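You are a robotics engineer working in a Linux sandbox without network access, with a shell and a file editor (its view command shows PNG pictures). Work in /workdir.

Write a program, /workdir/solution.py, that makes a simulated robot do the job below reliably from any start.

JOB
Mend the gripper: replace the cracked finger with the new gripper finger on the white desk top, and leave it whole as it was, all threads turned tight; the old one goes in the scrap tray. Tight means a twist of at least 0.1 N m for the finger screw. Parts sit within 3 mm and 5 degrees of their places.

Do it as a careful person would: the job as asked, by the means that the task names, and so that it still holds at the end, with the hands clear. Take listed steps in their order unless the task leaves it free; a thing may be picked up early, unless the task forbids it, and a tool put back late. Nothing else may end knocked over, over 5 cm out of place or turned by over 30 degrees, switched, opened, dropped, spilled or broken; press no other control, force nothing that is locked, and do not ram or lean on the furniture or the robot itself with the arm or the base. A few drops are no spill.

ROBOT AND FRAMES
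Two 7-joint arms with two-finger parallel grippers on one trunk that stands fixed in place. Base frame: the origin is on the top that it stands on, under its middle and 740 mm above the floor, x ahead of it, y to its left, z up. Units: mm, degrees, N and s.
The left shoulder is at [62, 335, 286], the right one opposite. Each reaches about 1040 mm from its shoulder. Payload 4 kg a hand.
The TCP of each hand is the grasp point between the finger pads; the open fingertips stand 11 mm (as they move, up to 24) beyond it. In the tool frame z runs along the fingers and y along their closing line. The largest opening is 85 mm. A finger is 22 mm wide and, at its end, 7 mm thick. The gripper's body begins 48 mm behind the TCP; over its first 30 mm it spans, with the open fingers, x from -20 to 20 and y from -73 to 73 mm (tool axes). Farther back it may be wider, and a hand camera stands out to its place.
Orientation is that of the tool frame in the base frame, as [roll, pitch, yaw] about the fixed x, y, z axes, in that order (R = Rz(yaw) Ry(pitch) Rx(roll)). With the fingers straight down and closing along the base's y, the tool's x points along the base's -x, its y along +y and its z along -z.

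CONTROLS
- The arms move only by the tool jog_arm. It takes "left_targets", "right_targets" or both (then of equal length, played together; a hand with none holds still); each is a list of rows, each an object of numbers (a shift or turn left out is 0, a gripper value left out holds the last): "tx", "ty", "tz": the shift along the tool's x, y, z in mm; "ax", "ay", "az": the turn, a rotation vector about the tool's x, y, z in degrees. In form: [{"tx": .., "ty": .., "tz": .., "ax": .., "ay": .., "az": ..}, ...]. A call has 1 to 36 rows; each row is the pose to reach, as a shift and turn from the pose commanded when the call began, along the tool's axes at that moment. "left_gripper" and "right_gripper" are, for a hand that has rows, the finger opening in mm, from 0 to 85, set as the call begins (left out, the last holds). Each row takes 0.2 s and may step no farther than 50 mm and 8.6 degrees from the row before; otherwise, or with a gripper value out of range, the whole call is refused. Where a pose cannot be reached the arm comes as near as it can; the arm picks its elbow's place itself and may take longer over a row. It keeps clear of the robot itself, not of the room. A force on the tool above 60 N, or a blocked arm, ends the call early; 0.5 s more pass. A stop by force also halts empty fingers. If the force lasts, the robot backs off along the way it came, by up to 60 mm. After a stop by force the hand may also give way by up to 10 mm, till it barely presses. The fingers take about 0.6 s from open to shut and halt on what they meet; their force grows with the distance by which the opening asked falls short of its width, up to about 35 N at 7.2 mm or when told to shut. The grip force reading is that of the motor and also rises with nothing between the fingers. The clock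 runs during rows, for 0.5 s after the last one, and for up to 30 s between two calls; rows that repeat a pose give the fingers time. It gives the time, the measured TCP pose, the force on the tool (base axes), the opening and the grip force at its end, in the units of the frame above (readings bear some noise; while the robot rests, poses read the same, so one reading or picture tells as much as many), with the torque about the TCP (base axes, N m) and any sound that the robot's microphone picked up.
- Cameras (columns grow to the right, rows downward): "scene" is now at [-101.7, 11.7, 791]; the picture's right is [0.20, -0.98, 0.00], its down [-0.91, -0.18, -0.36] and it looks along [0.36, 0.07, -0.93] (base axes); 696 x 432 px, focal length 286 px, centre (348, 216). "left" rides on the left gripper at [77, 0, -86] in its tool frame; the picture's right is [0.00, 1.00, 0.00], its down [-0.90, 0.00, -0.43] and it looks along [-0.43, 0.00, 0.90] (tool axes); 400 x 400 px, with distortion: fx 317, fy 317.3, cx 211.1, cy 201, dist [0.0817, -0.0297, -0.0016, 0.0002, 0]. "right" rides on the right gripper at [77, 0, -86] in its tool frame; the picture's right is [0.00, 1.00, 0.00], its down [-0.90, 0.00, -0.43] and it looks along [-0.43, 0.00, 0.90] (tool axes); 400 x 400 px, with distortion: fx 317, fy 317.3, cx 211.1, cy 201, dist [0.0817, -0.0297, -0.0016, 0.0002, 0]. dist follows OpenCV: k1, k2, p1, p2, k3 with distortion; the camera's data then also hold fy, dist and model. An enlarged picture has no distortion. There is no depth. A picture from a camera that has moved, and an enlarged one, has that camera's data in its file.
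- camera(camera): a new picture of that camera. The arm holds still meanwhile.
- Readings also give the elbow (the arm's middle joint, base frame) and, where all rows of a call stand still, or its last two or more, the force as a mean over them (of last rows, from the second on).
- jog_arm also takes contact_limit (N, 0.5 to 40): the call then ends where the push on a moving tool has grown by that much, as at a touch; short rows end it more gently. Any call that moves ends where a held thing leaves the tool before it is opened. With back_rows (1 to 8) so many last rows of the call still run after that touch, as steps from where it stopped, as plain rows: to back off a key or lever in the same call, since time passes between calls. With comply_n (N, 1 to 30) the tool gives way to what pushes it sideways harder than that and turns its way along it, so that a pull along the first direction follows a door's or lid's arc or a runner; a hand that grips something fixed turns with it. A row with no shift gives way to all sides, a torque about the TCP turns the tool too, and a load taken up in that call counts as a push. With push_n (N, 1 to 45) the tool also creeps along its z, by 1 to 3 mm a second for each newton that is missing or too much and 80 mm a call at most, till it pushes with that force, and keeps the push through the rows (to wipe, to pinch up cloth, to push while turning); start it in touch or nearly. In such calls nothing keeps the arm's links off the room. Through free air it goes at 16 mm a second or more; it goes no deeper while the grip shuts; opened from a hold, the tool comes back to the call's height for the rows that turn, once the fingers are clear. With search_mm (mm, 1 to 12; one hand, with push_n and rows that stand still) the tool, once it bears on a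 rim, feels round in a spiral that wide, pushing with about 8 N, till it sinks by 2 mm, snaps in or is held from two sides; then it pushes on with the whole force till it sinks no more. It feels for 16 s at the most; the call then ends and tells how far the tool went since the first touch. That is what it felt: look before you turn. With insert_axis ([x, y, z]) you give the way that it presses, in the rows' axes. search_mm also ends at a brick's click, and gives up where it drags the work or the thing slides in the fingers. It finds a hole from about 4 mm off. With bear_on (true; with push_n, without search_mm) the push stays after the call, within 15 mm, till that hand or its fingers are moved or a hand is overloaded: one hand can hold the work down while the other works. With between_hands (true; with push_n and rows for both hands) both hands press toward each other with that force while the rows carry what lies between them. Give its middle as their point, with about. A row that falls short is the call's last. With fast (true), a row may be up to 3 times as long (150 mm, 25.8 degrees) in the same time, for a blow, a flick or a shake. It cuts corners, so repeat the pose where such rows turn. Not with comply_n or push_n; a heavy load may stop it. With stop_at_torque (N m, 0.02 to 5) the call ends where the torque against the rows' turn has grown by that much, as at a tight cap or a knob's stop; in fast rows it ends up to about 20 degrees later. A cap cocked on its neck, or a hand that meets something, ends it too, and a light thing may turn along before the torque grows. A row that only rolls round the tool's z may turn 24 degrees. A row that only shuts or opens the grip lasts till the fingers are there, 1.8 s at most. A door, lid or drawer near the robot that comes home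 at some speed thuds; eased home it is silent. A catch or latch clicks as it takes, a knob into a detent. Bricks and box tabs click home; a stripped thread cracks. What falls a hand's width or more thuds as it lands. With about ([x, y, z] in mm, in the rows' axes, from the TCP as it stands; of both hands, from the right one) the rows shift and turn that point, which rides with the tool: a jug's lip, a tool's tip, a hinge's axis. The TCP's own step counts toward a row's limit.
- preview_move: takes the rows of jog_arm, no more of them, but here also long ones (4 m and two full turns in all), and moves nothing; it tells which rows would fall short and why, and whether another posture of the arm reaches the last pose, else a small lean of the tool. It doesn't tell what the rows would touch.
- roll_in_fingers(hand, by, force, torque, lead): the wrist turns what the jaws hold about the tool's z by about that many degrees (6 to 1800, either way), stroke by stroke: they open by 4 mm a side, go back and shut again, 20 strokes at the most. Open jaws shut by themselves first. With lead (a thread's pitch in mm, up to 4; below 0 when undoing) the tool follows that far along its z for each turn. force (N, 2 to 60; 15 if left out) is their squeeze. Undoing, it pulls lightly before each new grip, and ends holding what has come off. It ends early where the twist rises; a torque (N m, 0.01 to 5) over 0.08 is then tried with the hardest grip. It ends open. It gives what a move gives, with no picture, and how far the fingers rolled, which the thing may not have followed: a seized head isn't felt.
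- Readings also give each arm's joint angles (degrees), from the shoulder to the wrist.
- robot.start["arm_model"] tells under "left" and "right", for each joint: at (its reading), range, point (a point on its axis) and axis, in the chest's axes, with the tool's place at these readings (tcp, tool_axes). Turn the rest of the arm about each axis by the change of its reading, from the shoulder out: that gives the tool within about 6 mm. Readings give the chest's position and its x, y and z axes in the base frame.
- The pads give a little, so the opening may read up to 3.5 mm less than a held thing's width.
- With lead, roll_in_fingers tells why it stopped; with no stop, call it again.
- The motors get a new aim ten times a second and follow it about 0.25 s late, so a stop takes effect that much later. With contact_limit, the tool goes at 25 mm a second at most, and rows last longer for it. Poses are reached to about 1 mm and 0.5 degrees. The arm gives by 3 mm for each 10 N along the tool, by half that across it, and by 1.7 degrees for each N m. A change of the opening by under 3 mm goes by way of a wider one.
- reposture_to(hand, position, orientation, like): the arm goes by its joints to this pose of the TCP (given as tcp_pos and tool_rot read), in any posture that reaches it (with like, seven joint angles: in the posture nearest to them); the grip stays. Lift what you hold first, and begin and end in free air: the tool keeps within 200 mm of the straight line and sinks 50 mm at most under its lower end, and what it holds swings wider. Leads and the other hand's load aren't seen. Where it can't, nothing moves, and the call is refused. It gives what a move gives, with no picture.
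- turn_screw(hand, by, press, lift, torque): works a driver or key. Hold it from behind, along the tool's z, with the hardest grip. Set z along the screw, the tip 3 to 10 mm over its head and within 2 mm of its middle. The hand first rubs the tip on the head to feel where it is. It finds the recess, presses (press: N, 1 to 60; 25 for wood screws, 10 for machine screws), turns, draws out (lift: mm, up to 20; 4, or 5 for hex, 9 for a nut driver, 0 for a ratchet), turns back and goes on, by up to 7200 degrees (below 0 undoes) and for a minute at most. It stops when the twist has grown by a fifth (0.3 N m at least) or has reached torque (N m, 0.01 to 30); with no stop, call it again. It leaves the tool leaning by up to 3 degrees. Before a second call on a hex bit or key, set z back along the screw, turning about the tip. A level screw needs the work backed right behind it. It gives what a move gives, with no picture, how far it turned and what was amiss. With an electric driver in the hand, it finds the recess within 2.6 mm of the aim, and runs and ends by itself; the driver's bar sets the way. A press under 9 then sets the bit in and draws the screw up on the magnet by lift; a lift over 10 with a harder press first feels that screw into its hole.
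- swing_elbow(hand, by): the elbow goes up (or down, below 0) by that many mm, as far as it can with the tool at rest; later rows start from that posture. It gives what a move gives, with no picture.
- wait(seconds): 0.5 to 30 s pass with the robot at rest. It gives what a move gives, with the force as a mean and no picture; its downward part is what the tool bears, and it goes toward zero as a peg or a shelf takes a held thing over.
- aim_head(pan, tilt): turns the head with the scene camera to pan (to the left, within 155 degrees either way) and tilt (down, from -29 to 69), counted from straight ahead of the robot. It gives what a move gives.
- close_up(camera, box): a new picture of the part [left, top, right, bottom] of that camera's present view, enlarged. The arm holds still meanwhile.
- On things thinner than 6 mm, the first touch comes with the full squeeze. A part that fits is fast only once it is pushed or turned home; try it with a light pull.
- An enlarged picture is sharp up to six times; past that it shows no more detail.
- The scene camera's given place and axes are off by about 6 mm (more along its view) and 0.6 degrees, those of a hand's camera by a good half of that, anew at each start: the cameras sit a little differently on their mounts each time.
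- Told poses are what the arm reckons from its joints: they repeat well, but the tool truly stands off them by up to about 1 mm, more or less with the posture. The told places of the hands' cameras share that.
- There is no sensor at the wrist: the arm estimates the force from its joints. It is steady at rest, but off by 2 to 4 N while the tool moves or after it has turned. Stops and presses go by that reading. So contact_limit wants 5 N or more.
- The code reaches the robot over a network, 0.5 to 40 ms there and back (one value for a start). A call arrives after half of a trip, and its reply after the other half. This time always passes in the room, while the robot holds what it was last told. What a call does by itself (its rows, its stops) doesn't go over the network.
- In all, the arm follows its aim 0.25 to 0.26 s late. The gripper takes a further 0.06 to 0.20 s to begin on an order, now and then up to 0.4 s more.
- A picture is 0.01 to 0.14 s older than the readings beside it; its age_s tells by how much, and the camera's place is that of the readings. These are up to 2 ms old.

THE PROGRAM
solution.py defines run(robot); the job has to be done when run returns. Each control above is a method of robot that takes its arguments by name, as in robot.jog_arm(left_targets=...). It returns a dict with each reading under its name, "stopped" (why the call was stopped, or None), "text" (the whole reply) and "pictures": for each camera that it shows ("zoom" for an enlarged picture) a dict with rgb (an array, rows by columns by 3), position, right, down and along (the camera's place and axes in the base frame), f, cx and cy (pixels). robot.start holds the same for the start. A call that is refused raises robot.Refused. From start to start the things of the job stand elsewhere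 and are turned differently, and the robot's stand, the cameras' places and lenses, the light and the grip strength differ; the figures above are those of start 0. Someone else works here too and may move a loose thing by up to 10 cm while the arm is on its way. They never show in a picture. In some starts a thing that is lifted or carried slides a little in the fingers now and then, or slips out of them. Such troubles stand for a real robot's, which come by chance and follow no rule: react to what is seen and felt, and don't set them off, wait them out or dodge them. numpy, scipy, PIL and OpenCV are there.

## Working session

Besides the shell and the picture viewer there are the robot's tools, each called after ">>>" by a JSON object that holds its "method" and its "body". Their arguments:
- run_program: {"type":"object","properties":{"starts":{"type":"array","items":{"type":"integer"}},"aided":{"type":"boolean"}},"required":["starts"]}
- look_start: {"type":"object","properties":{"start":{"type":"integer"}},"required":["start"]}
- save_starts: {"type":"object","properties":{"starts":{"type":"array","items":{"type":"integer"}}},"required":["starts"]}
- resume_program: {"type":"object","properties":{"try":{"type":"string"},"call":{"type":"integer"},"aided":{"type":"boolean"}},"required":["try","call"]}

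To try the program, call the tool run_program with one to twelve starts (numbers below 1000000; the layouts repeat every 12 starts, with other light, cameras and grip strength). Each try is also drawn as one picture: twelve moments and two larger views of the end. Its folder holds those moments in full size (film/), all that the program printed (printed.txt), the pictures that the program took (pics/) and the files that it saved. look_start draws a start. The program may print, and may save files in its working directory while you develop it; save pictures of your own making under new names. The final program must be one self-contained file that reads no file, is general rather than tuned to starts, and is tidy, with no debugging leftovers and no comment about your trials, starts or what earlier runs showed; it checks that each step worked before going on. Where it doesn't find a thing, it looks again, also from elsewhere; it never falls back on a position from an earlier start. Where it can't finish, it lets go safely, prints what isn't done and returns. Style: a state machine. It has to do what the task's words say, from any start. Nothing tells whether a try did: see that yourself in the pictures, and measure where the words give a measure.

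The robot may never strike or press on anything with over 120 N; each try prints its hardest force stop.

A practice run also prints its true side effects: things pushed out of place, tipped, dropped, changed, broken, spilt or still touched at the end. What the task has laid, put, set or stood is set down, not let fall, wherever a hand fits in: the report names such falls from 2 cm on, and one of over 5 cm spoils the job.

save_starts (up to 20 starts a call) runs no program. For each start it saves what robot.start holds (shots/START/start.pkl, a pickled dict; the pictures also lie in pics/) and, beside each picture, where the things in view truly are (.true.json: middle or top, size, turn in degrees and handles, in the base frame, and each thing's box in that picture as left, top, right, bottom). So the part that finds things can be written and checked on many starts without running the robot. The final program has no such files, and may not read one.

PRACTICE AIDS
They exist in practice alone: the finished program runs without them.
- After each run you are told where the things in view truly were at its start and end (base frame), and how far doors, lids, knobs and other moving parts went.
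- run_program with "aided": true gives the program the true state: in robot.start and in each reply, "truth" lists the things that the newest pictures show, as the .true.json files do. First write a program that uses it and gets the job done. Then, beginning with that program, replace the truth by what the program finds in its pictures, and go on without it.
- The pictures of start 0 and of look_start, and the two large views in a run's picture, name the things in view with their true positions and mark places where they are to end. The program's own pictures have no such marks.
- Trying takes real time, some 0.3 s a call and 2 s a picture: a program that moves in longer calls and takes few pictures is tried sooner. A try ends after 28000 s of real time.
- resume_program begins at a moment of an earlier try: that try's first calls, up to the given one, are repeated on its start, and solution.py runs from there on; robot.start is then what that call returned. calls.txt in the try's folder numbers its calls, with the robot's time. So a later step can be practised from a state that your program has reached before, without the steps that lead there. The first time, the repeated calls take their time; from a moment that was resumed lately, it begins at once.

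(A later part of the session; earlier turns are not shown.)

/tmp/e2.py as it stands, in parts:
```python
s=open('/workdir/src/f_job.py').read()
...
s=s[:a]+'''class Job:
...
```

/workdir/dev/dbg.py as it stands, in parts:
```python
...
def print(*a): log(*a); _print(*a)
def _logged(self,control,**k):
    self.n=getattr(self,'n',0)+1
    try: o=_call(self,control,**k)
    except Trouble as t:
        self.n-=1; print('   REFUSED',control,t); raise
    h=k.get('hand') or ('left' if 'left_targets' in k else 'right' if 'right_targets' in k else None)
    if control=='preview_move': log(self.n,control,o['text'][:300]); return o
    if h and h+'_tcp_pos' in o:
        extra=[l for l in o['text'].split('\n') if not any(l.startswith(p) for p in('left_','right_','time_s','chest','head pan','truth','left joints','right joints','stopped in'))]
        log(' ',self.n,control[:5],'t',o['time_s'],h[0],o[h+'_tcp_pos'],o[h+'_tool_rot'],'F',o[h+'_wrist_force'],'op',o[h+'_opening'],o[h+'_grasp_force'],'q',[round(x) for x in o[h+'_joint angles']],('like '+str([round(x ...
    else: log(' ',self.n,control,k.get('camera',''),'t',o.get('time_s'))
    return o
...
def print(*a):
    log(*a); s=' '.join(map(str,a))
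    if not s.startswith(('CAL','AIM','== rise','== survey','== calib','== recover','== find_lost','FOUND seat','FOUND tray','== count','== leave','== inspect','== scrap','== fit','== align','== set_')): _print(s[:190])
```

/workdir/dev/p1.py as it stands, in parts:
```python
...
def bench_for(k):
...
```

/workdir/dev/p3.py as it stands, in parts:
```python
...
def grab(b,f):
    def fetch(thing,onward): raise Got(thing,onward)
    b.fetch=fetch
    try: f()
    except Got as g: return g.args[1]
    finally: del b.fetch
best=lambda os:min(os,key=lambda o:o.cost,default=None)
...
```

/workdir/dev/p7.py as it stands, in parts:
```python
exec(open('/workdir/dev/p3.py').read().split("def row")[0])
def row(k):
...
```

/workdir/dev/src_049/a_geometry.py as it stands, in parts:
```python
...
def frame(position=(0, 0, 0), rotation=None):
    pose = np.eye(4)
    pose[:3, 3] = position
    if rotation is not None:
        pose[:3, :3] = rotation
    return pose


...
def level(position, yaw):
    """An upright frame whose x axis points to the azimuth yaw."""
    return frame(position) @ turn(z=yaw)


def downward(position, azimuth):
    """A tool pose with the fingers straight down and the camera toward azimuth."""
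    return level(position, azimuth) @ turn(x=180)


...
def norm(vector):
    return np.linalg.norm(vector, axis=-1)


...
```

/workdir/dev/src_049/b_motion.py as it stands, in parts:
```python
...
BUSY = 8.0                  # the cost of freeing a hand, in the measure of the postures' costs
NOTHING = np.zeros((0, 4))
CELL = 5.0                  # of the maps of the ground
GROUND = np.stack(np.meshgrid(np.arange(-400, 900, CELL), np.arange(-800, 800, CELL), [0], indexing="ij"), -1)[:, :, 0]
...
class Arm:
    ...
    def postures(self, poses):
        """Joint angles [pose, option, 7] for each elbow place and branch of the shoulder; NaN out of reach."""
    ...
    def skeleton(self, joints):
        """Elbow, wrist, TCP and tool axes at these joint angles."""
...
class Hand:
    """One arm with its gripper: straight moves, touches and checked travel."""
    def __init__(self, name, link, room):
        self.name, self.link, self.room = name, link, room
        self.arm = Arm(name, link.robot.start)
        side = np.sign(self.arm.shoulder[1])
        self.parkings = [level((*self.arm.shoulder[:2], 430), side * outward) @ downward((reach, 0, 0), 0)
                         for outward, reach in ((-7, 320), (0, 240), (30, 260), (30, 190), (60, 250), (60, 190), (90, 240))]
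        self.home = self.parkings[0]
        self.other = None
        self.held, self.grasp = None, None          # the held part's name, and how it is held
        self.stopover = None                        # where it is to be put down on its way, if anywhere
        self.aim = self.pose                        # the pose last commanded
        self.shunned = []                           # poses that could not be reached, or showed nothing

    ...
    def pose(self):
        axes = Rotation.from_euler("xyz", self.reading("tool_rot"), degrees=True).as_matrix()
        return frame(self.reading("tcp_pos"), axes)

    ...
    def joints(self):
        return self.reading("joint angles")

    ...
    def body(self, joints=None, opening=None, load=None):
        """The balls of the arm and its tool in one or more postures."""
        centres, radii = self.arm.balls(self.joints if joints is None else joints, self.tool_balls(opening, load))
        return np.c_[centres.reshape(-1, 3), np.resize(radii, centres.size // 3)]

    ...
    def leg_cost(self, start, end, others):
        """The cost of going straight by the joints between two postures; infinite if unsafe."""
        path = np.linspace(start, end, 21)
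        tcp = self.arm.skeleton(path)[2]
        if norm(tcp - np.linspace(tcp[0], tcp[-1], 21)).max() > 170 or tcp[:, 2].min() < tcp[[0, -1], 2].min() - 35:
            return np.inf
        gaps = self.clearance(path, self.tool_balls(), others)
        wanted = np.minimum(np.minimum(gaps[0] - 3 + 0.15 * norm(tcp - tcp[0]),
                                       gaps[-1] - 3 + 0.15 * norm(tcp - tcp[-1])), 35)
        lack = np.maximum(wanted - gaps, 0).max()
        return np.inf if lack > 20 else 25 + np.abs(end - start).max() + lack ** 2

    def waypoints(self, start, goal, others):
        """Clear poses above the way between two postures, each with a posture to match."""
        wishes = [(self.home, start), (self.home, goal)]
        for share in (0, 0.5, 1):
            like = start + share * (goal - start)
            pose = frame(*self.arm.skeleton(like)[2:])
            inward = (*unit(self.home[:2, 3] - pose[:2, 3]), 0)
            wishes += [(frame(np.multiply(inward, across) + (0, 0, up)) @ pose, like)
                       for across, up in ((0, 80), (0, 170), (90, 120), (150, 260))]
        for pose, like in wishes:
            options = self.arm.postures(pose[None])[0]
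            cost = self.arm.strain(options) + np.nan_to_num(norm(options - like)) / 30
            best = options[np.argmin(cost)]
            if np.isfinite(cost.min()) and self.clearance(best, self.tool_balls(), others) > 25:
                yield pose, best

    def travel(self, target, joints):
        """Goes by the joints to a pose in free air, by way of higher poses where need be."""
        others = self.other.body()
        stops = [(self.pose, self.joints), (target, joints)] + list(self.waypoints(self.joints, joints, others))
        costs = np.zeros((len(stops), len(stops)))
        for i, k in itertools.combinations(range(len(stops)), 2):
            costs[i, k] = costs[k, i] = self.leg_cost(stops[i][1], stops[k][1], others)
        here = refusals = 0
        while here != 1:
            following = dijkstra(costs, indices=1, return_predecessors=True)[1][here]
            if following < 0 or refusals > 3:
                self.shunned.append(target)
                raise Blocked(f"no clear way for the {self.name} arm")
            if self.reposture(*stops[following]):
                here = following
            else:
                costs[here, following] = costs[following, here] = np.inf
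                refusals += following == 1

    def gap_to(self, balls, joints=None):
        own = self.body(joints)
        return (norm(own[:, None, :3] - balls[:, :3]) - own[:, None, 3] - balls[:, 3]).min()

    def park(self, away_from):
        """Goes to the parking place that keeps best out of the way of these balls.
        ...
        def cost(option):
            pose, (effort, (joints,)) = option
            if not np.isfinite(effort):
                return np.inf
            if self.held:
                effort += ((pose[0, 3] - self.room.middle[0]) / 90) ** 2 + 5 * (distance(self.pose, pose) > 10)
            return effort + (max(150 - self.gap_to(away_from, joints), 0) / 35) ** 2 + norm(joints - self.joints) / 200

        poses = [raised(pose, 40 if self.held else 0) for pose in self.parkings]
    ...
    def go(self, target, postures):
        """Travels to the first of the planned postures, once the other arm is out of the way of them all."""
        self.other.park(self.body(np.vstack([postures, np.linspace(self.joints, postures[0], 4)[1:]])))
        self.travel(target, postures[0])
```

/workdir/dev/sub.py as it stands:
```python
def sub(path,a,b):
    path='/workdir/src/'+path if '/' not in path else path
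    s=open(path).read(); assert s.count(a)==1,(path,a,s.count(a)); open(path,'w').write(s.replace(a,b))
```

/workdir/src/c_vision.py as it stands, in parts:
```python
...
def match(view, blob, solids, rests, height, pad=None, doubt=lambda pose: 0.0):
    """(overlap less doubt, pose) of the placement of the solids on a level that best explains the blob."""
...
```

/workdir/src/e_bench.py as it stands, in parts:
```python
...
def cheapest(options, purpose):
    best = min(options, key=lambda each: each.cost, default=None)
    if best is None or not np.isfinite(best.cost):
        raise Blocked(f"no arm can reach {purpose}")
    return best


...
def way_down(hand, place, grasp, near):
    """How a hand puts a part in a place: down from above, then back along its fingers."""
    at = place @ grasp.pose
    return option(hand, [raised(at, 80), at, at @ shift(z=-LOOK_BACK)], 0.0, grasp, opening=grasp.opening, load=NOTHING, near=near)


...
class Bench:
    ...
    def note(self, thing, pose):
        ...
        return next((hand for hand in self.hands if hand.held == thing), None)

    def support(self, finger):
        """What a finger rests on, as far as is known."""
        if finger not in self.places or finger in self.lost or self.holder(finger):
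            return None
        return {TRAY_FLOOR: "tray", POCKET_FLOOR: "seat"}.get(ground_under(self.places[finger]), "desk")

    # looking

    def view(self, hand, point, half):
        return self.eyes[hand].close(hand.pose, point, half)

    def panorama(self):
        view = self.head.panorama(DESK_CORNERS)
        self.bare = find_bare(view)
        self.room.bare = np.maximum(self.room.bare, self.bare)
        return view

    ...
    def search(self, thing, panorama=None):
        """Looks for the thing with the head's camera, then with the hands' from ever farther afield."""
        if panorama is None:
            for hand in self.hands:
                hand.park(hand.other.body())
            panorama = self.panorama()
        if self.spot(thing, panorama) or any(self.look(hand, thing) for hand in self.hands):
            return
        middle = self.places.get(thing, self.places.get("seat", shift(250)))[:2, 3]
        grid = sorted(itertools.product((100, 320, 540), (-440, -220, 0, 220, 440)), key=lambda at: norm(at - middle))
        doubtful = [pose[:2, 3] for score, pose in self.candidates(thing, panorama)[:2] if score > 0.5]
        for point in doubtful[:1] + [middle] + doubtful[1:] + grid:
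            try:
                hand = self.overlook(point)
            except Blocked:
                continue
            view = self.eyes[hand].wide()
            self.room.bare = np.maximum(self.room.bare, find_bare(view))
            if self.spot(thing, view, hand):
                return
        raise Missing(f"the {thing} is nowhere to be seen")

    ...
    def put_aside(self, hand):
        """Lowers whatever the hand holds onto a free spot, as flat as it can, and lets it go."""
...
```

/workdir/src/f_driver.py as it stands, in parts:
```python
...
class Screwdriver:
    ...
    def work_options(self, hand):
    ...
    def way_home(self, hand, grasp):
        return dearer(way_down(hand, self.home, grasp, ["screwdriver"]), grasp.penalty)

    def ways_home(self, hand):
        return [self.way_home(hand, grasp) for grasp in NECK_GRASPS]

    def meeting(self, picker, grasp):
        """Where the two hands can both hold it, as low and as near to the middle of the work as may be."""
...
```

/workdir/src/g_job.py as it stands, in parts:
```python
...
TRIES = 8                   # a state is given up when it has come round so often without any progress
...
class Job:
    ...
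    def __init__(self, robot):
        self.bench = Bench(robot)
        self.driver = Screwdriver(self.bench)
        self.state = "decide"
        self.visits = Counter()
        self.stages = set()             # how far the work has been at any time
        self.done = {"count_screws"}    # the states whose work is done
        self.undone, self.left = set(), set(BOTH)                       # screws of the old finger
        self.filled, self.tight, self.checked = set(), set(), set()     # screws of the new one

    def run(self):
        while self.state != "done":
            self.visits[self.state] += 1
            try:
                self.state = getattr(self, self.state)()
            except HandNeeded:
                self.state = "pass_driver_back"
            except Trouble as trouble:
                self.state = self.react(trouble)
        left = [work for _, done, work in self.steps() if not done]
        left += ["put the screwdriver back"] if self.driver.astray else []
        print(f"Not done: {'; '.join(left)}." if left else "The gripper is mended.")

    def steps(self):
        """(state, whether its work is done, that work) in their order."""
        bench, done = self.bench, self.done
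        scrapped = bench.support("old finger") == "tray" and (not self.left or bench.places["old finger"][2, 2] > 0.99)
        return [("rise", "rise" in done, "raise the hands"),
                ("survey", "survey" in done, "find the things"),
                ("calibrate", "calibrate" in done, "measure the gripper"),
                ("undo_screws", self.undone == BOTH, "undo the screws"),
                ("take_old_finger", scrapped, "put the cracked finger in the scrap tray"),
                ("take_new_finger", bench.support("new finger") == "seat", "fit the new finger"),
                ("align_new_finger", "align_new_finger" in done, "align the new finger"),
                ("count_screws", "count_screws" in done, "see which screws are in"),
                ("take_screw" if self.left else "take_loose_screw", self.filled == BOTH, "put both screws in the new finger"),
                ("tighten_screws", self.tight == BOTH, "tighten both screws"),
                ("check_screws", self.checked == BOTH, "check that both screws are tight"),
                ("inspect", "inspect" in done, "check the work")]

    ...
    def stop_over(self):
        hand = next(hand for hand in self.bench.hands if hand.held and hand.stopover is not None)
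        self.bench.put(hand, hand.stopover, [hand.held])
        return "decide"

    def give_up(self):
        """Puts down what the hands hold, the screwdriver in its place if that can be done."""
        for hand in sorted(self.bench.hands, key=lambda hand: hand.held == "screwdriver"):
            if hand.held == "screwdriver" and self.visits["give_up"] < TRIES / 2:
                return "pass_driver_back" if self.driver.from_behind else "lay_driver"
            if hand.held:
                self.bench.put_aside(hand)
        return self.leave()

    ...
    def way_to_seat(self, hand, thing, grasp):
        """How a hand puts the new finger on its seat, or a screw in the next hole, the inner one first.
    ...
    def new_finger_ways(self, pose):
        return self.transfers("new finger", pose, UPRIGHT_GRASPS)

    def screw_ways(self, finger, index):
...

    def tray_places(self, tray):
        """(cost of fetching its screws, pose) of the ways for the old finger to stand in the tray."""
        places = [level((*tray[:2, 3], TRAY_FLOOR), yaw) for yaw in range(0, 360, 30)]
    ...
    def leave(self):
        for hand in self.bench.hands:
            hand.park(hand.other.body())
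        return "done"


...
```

View /workdir/runs/052_start54/film.png

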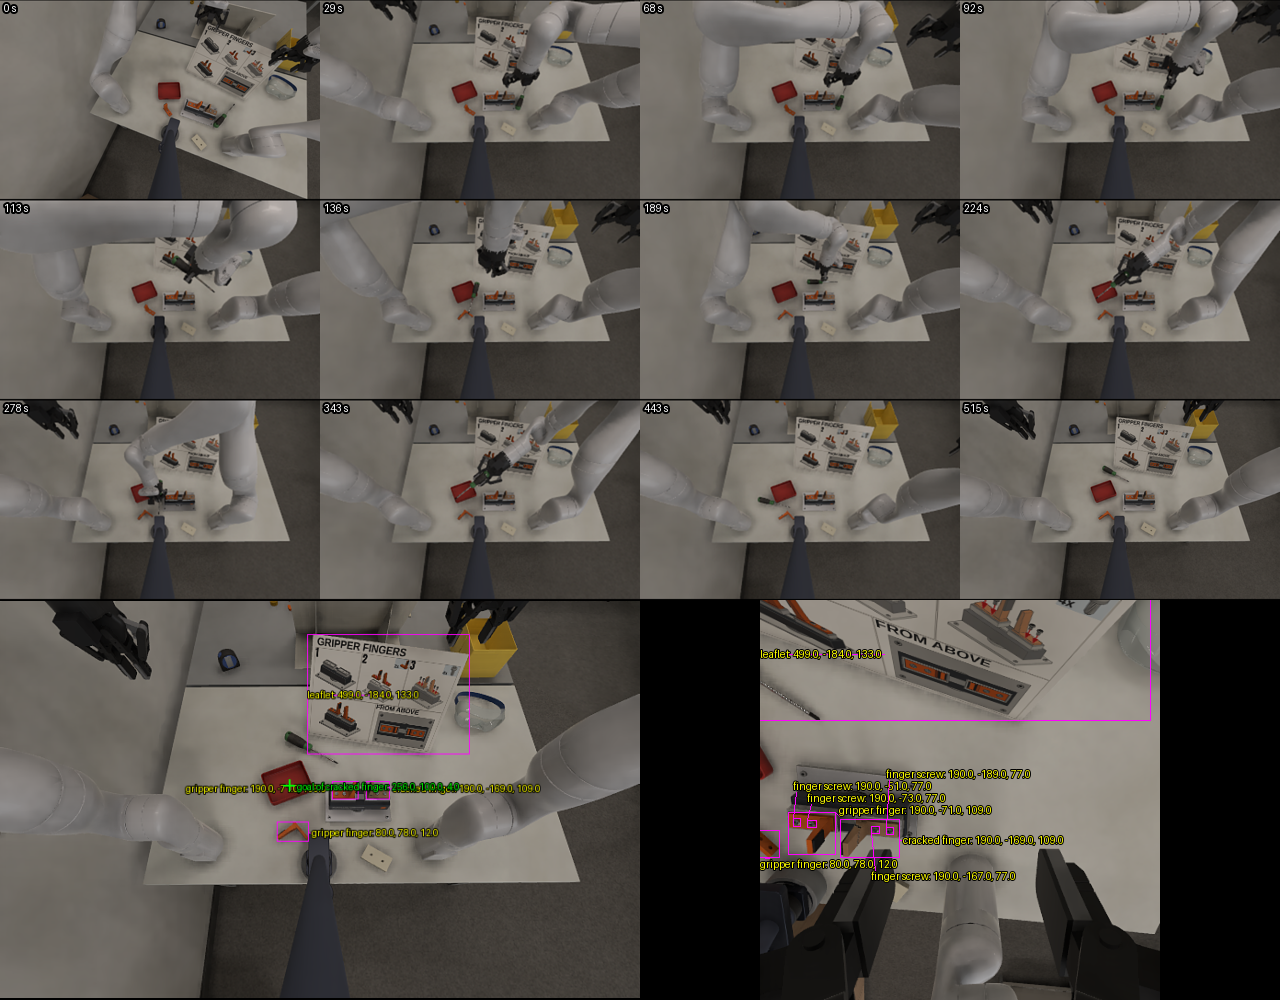

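```bash
cd /workdir; python3 - <<'E'
import sys; sys.path.insert(0,'dev')
from sub import sub
sub('b_motion.py','''        self.parkings = [level((*self.arm.shoulder[:2], 430), side * outward) @ downward((reach, 0, 0), 0)
                         for outward, reach in ((-7, 320), (0, 240), (30, 260), (30, 190), (60, 250), (60, 190), (90, 240))]
''','''        self.parkings = [level((*self.arm.shoulder[:2], height), side * outward) @ downward((reach, 0, 0), 0)
                         for outward, reach, height in PARKINGS]
''')
sub('b_motion.py','''NOTHING = np.zeros((0, 4))
''','''PARKINGS = [(-7, 320, 430), (0, 240, 430), (30, 260, 430), (30, 190, 430), (60, 250, 430), (60, 190, 430),
            (90, 240, 430), (0, 200, 590), (30, 170, 590), (150, 190, 430)]     # bearing outward, reach and height
NOTHING = np.zeros((0, 4))
''')
sub('b_motion.py','''        if norm(tcp - np.linspace(tcp[0], tcp[-1], 21)).max() > 170 or tcp[:, 2].min() < tcp[[0, -1], 2].min() - 35:
''','''        bulge = norm(tcp - np.linspace(tcp[0], tcp[-1], 21)).max()
        if bulge > 170 or tcp[:, 2].min() < tcp[[0, -1], 2].min() - 35:
''')
sub('b_motion.py','''25 + np.abs(end - start).max() + lack ** 2
''','''25 + np.abs(end - start).max() + lack ** 2 + 2 * bulge * bool(self.held)
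''')
sub('b_motion.py','''        """Clear poses above the way between two postures, each with a posture to match."""
        wishes = [(self.home, start), (self.home, goal)]
''','''        """Clear poses on and above the way between two postures, each with a posture to match."""
        wishes = [(self.home, start), (self.home, goal)]
        ends = self.arm.skeleton(np.array([start, goal]))[2]
        for like, point in zip(np.linspace(start, goal, 5)[1:-1], np.linspace(*ends, 5)[1:-1]):
            wishes.append((frame(point, self.arm.skeleton(like)[3]), like))
''')
sub('b_motion.py','''                self.shunned.append(target)
''','''                self.shunned.append(target)
                self.other.shunned.append(self.other.pose)
''')
sub('b_motion.py','''            return effort + (max(150 - self.gap_to(away_from, joints), 0) / 35) ** 2 + norm(joints - self.joints) / 200
''','''            gap = self.gap_to(away_from, joints)
            return (effort + (max(150 - gap, 0) / 35) ** 2 + max(50 - gap, 0) / 5 + norm(joints - self.joints) / 200
                    + (pose[2, 3] + max(self.arm.shoulder[0] - pose[0, 3], 0) * 3) / 30)
''')
sub('b_motion.py','np.linspace(self.joints, postures[0], 4)[1:]])))','np.linspace(self.joints, postures[0], 4)])))')
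sub('e_bench.py','''            for hand in self.hands:
                hand.park(hand.other.body())
            panorama''','''            self.park_both()
            panorama''')
sub('e_bench.py','''    # looking

''','''    def park_both(self):
        for hand in sorted(self.hands, key=lambda hand: -hand.pose[2, 3]):
            hand.park(hand.other.body())

    # looking

''')
sub('g_job.py','''        for hand in self.bench.hands:
            hand.park(hand.other.body())
        return "done"''','''        self.bench.park_both()
        return "done"''')
sub('g_job.py','''        self.bench.put(hand, hand.stopover, [hand.held])
        return "decide"
''','''        try:
            self.bench.put(hand, hand.stopover, [hand.held])
        except Blocked:
            self.bench.put_aside(hand)
        return "decide"
''')
sub('g_job.py','''            if hand.held == "screwdriver" and self.visits["give_up"] < TRIES / 2:''','''            if hand.held == "screwdriver" and hand.stopover is None and self.visits["give_up"] < TRIES / 2:''')
E
cat > dev/q2.py <<'E'
# offline walk through the travels of a whole job: where the parked hand goes, and the legs
exec(open('/workdir/dev/p3.py').read().split("def row")[0])
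def fake(b):
    def rep(self,target,joints):
        path=self.arm.skeleton(np.linspace(self.joints,joints,11))[2]
        if self.held: LOG.append((self.held[:6],path[-1].round().astype(int).tolist(),'xmax %d'%path[:,0].max(),int(norm(np.diff(path,axis=0)).sum())))
        put(self,target,joints); return True
    Hand.reposture=rep
def put(h,pose,joints):
    r=h.link.readings; r[h.name+'_joint angles']=joints; r[h.name+'_tcp_pos']=pose[:3,3]; r[h.name+'_tool_rot']=Rotation.from_matrix(pose[:3,:3]).as_euler('xyz',degrees=True); h.aim=pose
def row(k):
    global LOG; LOG=[]
    J,b=bench_for(k); d=J.driver; fake(b)
    def op(h,o): b.link.readings[h.name+'_opening']=o
    p=best(grab(b,J.pick_driver)(b.places['screwdriver'])); pk=p.hand; w=pk.other; d.home=b.places['screwdriver']; b.room.things.pop('screwdriver')
    put(pk,p.poses[2],p.joints[2]); pk.held='screwdriver'; pk.grasp=p.detail; op(pk,27)
    neck,rear=d.meeting(pk,pk.grasp); pk.go(neck.poses[1],neck.joints[1:]); op(w,55); w.travel(rear.poses[0],rear.joints[0]); put(w,rear.poses[1],rear.joints[1]); pk.held=None; w.held='screwdriver'; w.grasp=d.rear_grasp; op(w,33); put(pk,neck.poses[0],neck.joints[0]); op(pk,46)
    LOG.append('|hover'); wk=cheapest(d.work_options(w),''); w.go(wk.poses[0],wk.joints); put(w,wk.poses[1],wk.joints[1])
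    LOG.append('|old'); o=best(grab(b,J.take_old_finger)(b.places['seat'])); h=o.hand; h.go(o.poses[0],o.joints); put(h,o.poses[2],o.joints[2])
    place=min(J.tray_places(b.places['tray']),key=lambda c:c[0]+way_down(h,c[1],o.detail,['old finger']).cost)[1]
    h.held='old finger'; h.grasp=o.detail; t=way_down(h,place,o.detail,['old finger']); h.go(t.poses[0],t.joints); h.held=None; put(h,t.poses[2],t.joints[2]); b.note('old finger',place)
    LOG.append('|new'); n=best(J.new_finger_ways(b.places['new finger']))
    if np.isfinite(n.cost):
        h=n.hand; h.go(n.poses[0],n.joints); put(h,n.poses[2],n.joints[2]); b.room.things.pop('new finger'); h.held='new finger'; h.grasp=n.detail; t=way_down(h,b.seats[h],n.detail,['seat']); h.go(t.poses[0],t.joints); h.held=None
    b.room.things.pop('new finger',None); b.note('new finger',b.places['seat'])
    for i in (1,0):
        LOG.append('|screw'); s=best(J.screw_ways(place,i)); h=s.hand; h.go(s.poses[0],s.joints); put(h,s.poses[2],s.joints[2]); h.held='screw'; h.grasp=s.detail; op(h,11); t=J.way_to_seat(h,'screw',s.detail); h.go(t.poses[0],t.joints); h.held=None; J.filled.add(i)
    LOG.append('|hover'); w.go(wk.poses[0],wk.joints); put(w,wk.poses[1],wk.joints[1])
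    g=cheapest(d.ways_home(pk),'').detail; neck,rear=d.meeting(pk,g); LOG.append('|back'); w.go(rear.poses[1],rear.joints[1:]); pk.travel(neck.poses[0],neck.joints[0]); put(pk,neck.poses[1],neck.joints[1]); w.held=None; put(w,rear.poses[0],rear.joints[0]); pk.held='screwdriver'; pk.grasp=g
    t=d.way_home(pk,g); pk.go(t.poses[0],t.joints)
    tot={}
    for l in LOG:
        if not isinstance(l,str): tot[l[0]]=tot.get(l[0],0)+l[3]
    return k,tot,' '.join(l if isinstance(l,str) else '%s%s'%(l[1],l[2][4:]) for l in LOG if isinstance(l,str) or l[0]=='screwd' or len(sys.argv)>1)
def safe(k):
    try: return row(k)
    except Trouble as t: return k,repr(t),LOG
from multiprocessing import Pool
for r in Pool(2).imap(safe,range(12)): print(*r)
E
time python3 dev/q2.py
```

```text
0 {'screwd': 2376, 'old fi': 329, 'new fi': 287, 'screw': 821} [194, 100, 183] 210 [181, 24, 257] 195 |hover [137, 10, 438] 204 [110, 78, 320] 137 |old [110, 89, 348] 110 [162, 15, 388] 161 [167, -168, 369] 182 [196, -297, 419] 200 [225, -425, 470] 227 [300, -330, 470] 300 |new |screw |screw |hover [253, -228, 432] 300 [205, -126, 395] 252 [110, 78, 320] 205 |back [110, 89, 348] 110 [141, 9, 413] 140 [205, -8, 268] 204 [194, 100, 183] 195 [207, 177, 110] 210
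1 {'screwd': 2041, 'old fi': 365, 'new fi': 306, 'screw': 832} [184, -123, 219] 204 [220, -26, 243] 220 |hover [229, -29, 386] 237 [190, -78, 320] 228 |old [190, -89, 348] 190 [207, 168, 369] 231 [216, 296, 420] 225 [225, 425, 470] 232 |new |screw |screw |hover [216, 299, 432] 231 [207, 173, 395] 224 [190, -78, 320] 233 |back [197, 6, 270] 224 [184, -123, 219] 220 [204, -221, 110] 204
2 {'screwd': 2467, 'old fi': 338, 'new fi': 225, 'screw': 692} [287, -63, 271] 296 [218, 25, 246] 287 |hover [195, -74, 282] 200 [277, -188, 365] 277 [190, -278, 320] 277 |old [207, -357, 369] 209 [225, -425, 470] 225 |new |screw |screw [155, -495, 470] 224 |hover [173, -386, 395] 176 [190, -278, 320] 196 |back [273, -196, 339] 273 [195, -77, 269] 273 [197, -6, 270] 199 [287, -63, 271] 287 [177, -433, 109] 296
3 Blocked('no clear way for the left arm') []
4 {'screwd': 2065, 'old fi': 375, 'screw': 841} [267, -240, 228] 267 [204, -59, 222] 267 [189, 31, 260] 204 |hover [195, -151, 389] 205 [190, -178, 320] 195 |old [207, -307, 369] 216 [225, -425, 470] 230 |new |screw |screw |hover [207, -302, 395] 230 [190, -178, 320] 215 |back [194, -160, 364] 193 [205, -9, 265] 205 [204, -59, 222] 204 [267, -240, 228] 267 [249, -329, 108] 267
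5 {'screwd': 2934, 'old fi': 332, 'new fi': 327, 'screw': 786} [202, -161, 326] 233 [192, -64, 224] 213 [178, -30, 262] 193 |hover [158, 10, 418] 205 [190, -78, 320] 190 |old [190, -89, 348] 190 [207, 168, 369] 231 [216, 296, 420] 225 [225, 425, 470] 232 |new [300, 330, 470] 300 |screw [225, 425, 470] 300 |screw |hover [216, 299, 432] 231 [207, 173, 395] 224 [190, -78, 320] 233 |back [190, -89, 348] 190 [158, 13, 394] 189 [205, 9, 265] 205 [192, -64, 224] 193 [202, -161, 326] 213 [233, -165, 110] 233
6 {'screwd': 1993, 'old fi': 323, 'new fi': 274, 'screw': 755} [218, -267, 189] 218 [170, -93, 280] 218 [177, 27, 259] 176 |hover [195, -151, 389] 205 [190, -178, 320] 195 |old [207, -307, 369] 216 [225, -425, 470] 230 |new |screw |screw |hover [207, -302, 395] 230 [190, -178, 320] 215 |back [194, -160, 364] 193 [205, -9, 265] 205 [170, -93, 280] 176 [218, -267, 189] 218 [218, -267, 109] 218
7 {'screwd': 1983, 'old fi': 365, 'screw': 836} [139, -107, 280] 138 [180, 27, 263] 179 |hover [164, -137, 387] 205 [140, -128, 320] 163 |old [161, -211, 318] 161 [182, -282, 369] 182 [225, -425, 470] 228 |new |screw |screw |hover [182, -277, 395] 229 [140, -128, 320] 189 |back [162, -146, 361] 161 [205, -9, 265] 205 [139, -107, 280] 179 [79, -218, 109] 138
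8 {'screwd': 2280, 'old fi': 356, 'new fi': 424, 'screw': 817} [411, 265, 230] 417 [400, 79, 287] 419 [354, -33, 243] 399 |hover [372, 162, 404] 373 [410, 178, 320] 409 |old [348, 324, 369] 410 [285, 460, 470] 347 |new |screw |screw |hover [348, 319, 395] 347 [410, 178, 320] 409 |back [410, 189, 348] 412 [369, 83, 338] 410 [350, 7, 270] 368 [400, 79, 287] 399 [411, 265, 230] 419 [417, 355, 110] 417
9 {'screwd': 2267, 'old fi': 323, 'new fi': 316, 'screw': 799} [166, -103, 230] 204 [217, -29, 239] 216 |hover [229, -29, 386] 237 [190, -78, 320] 228 |old [190, -89, 348] 190 [207, 168, 369] 231 [216, 296, 420] 225 [225, 425, 470] 232 |new [300, 330, 470] 300 |screw [225, 425, 470] 300 |screw |hover [216, 299, 432] 231 [207, 173, 395] 224 [190, -78, 320] 233 |back [197, 6, 270] 224 [166, -103, 230] 216 [205, -185, 108] 204
10 {'screwd': 2466, 'old fi': 327, 'new fi': 249, 'screw': 847} [215, 124, 183] 248 [181, 24, 257] 214 |hover [137, 10, 438] 204 [110, 78, 320] 137 |old [110, 89, 348] 110 [162, 15, 388] 161 [167, -168, 369] 182 [196, -297, 419] 200 [225, -425, 470] 227 [300, -330, 470] 300 |new |screw |screw |hover [253, -228, 432] 300 [205, -126, 395] 252 [110, 78, 320] 205 |back [110, 89, 348] 110 [141, 9, 413] 140 [205, -8, 268] 204 [215, 124, 183] 214 [249, 225, 110] 248
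11 Trouble('the hands cannot meet to pass the screwdriver') []
real	0m42.675s
user	1m11.747s
sys	0m0.371s
```

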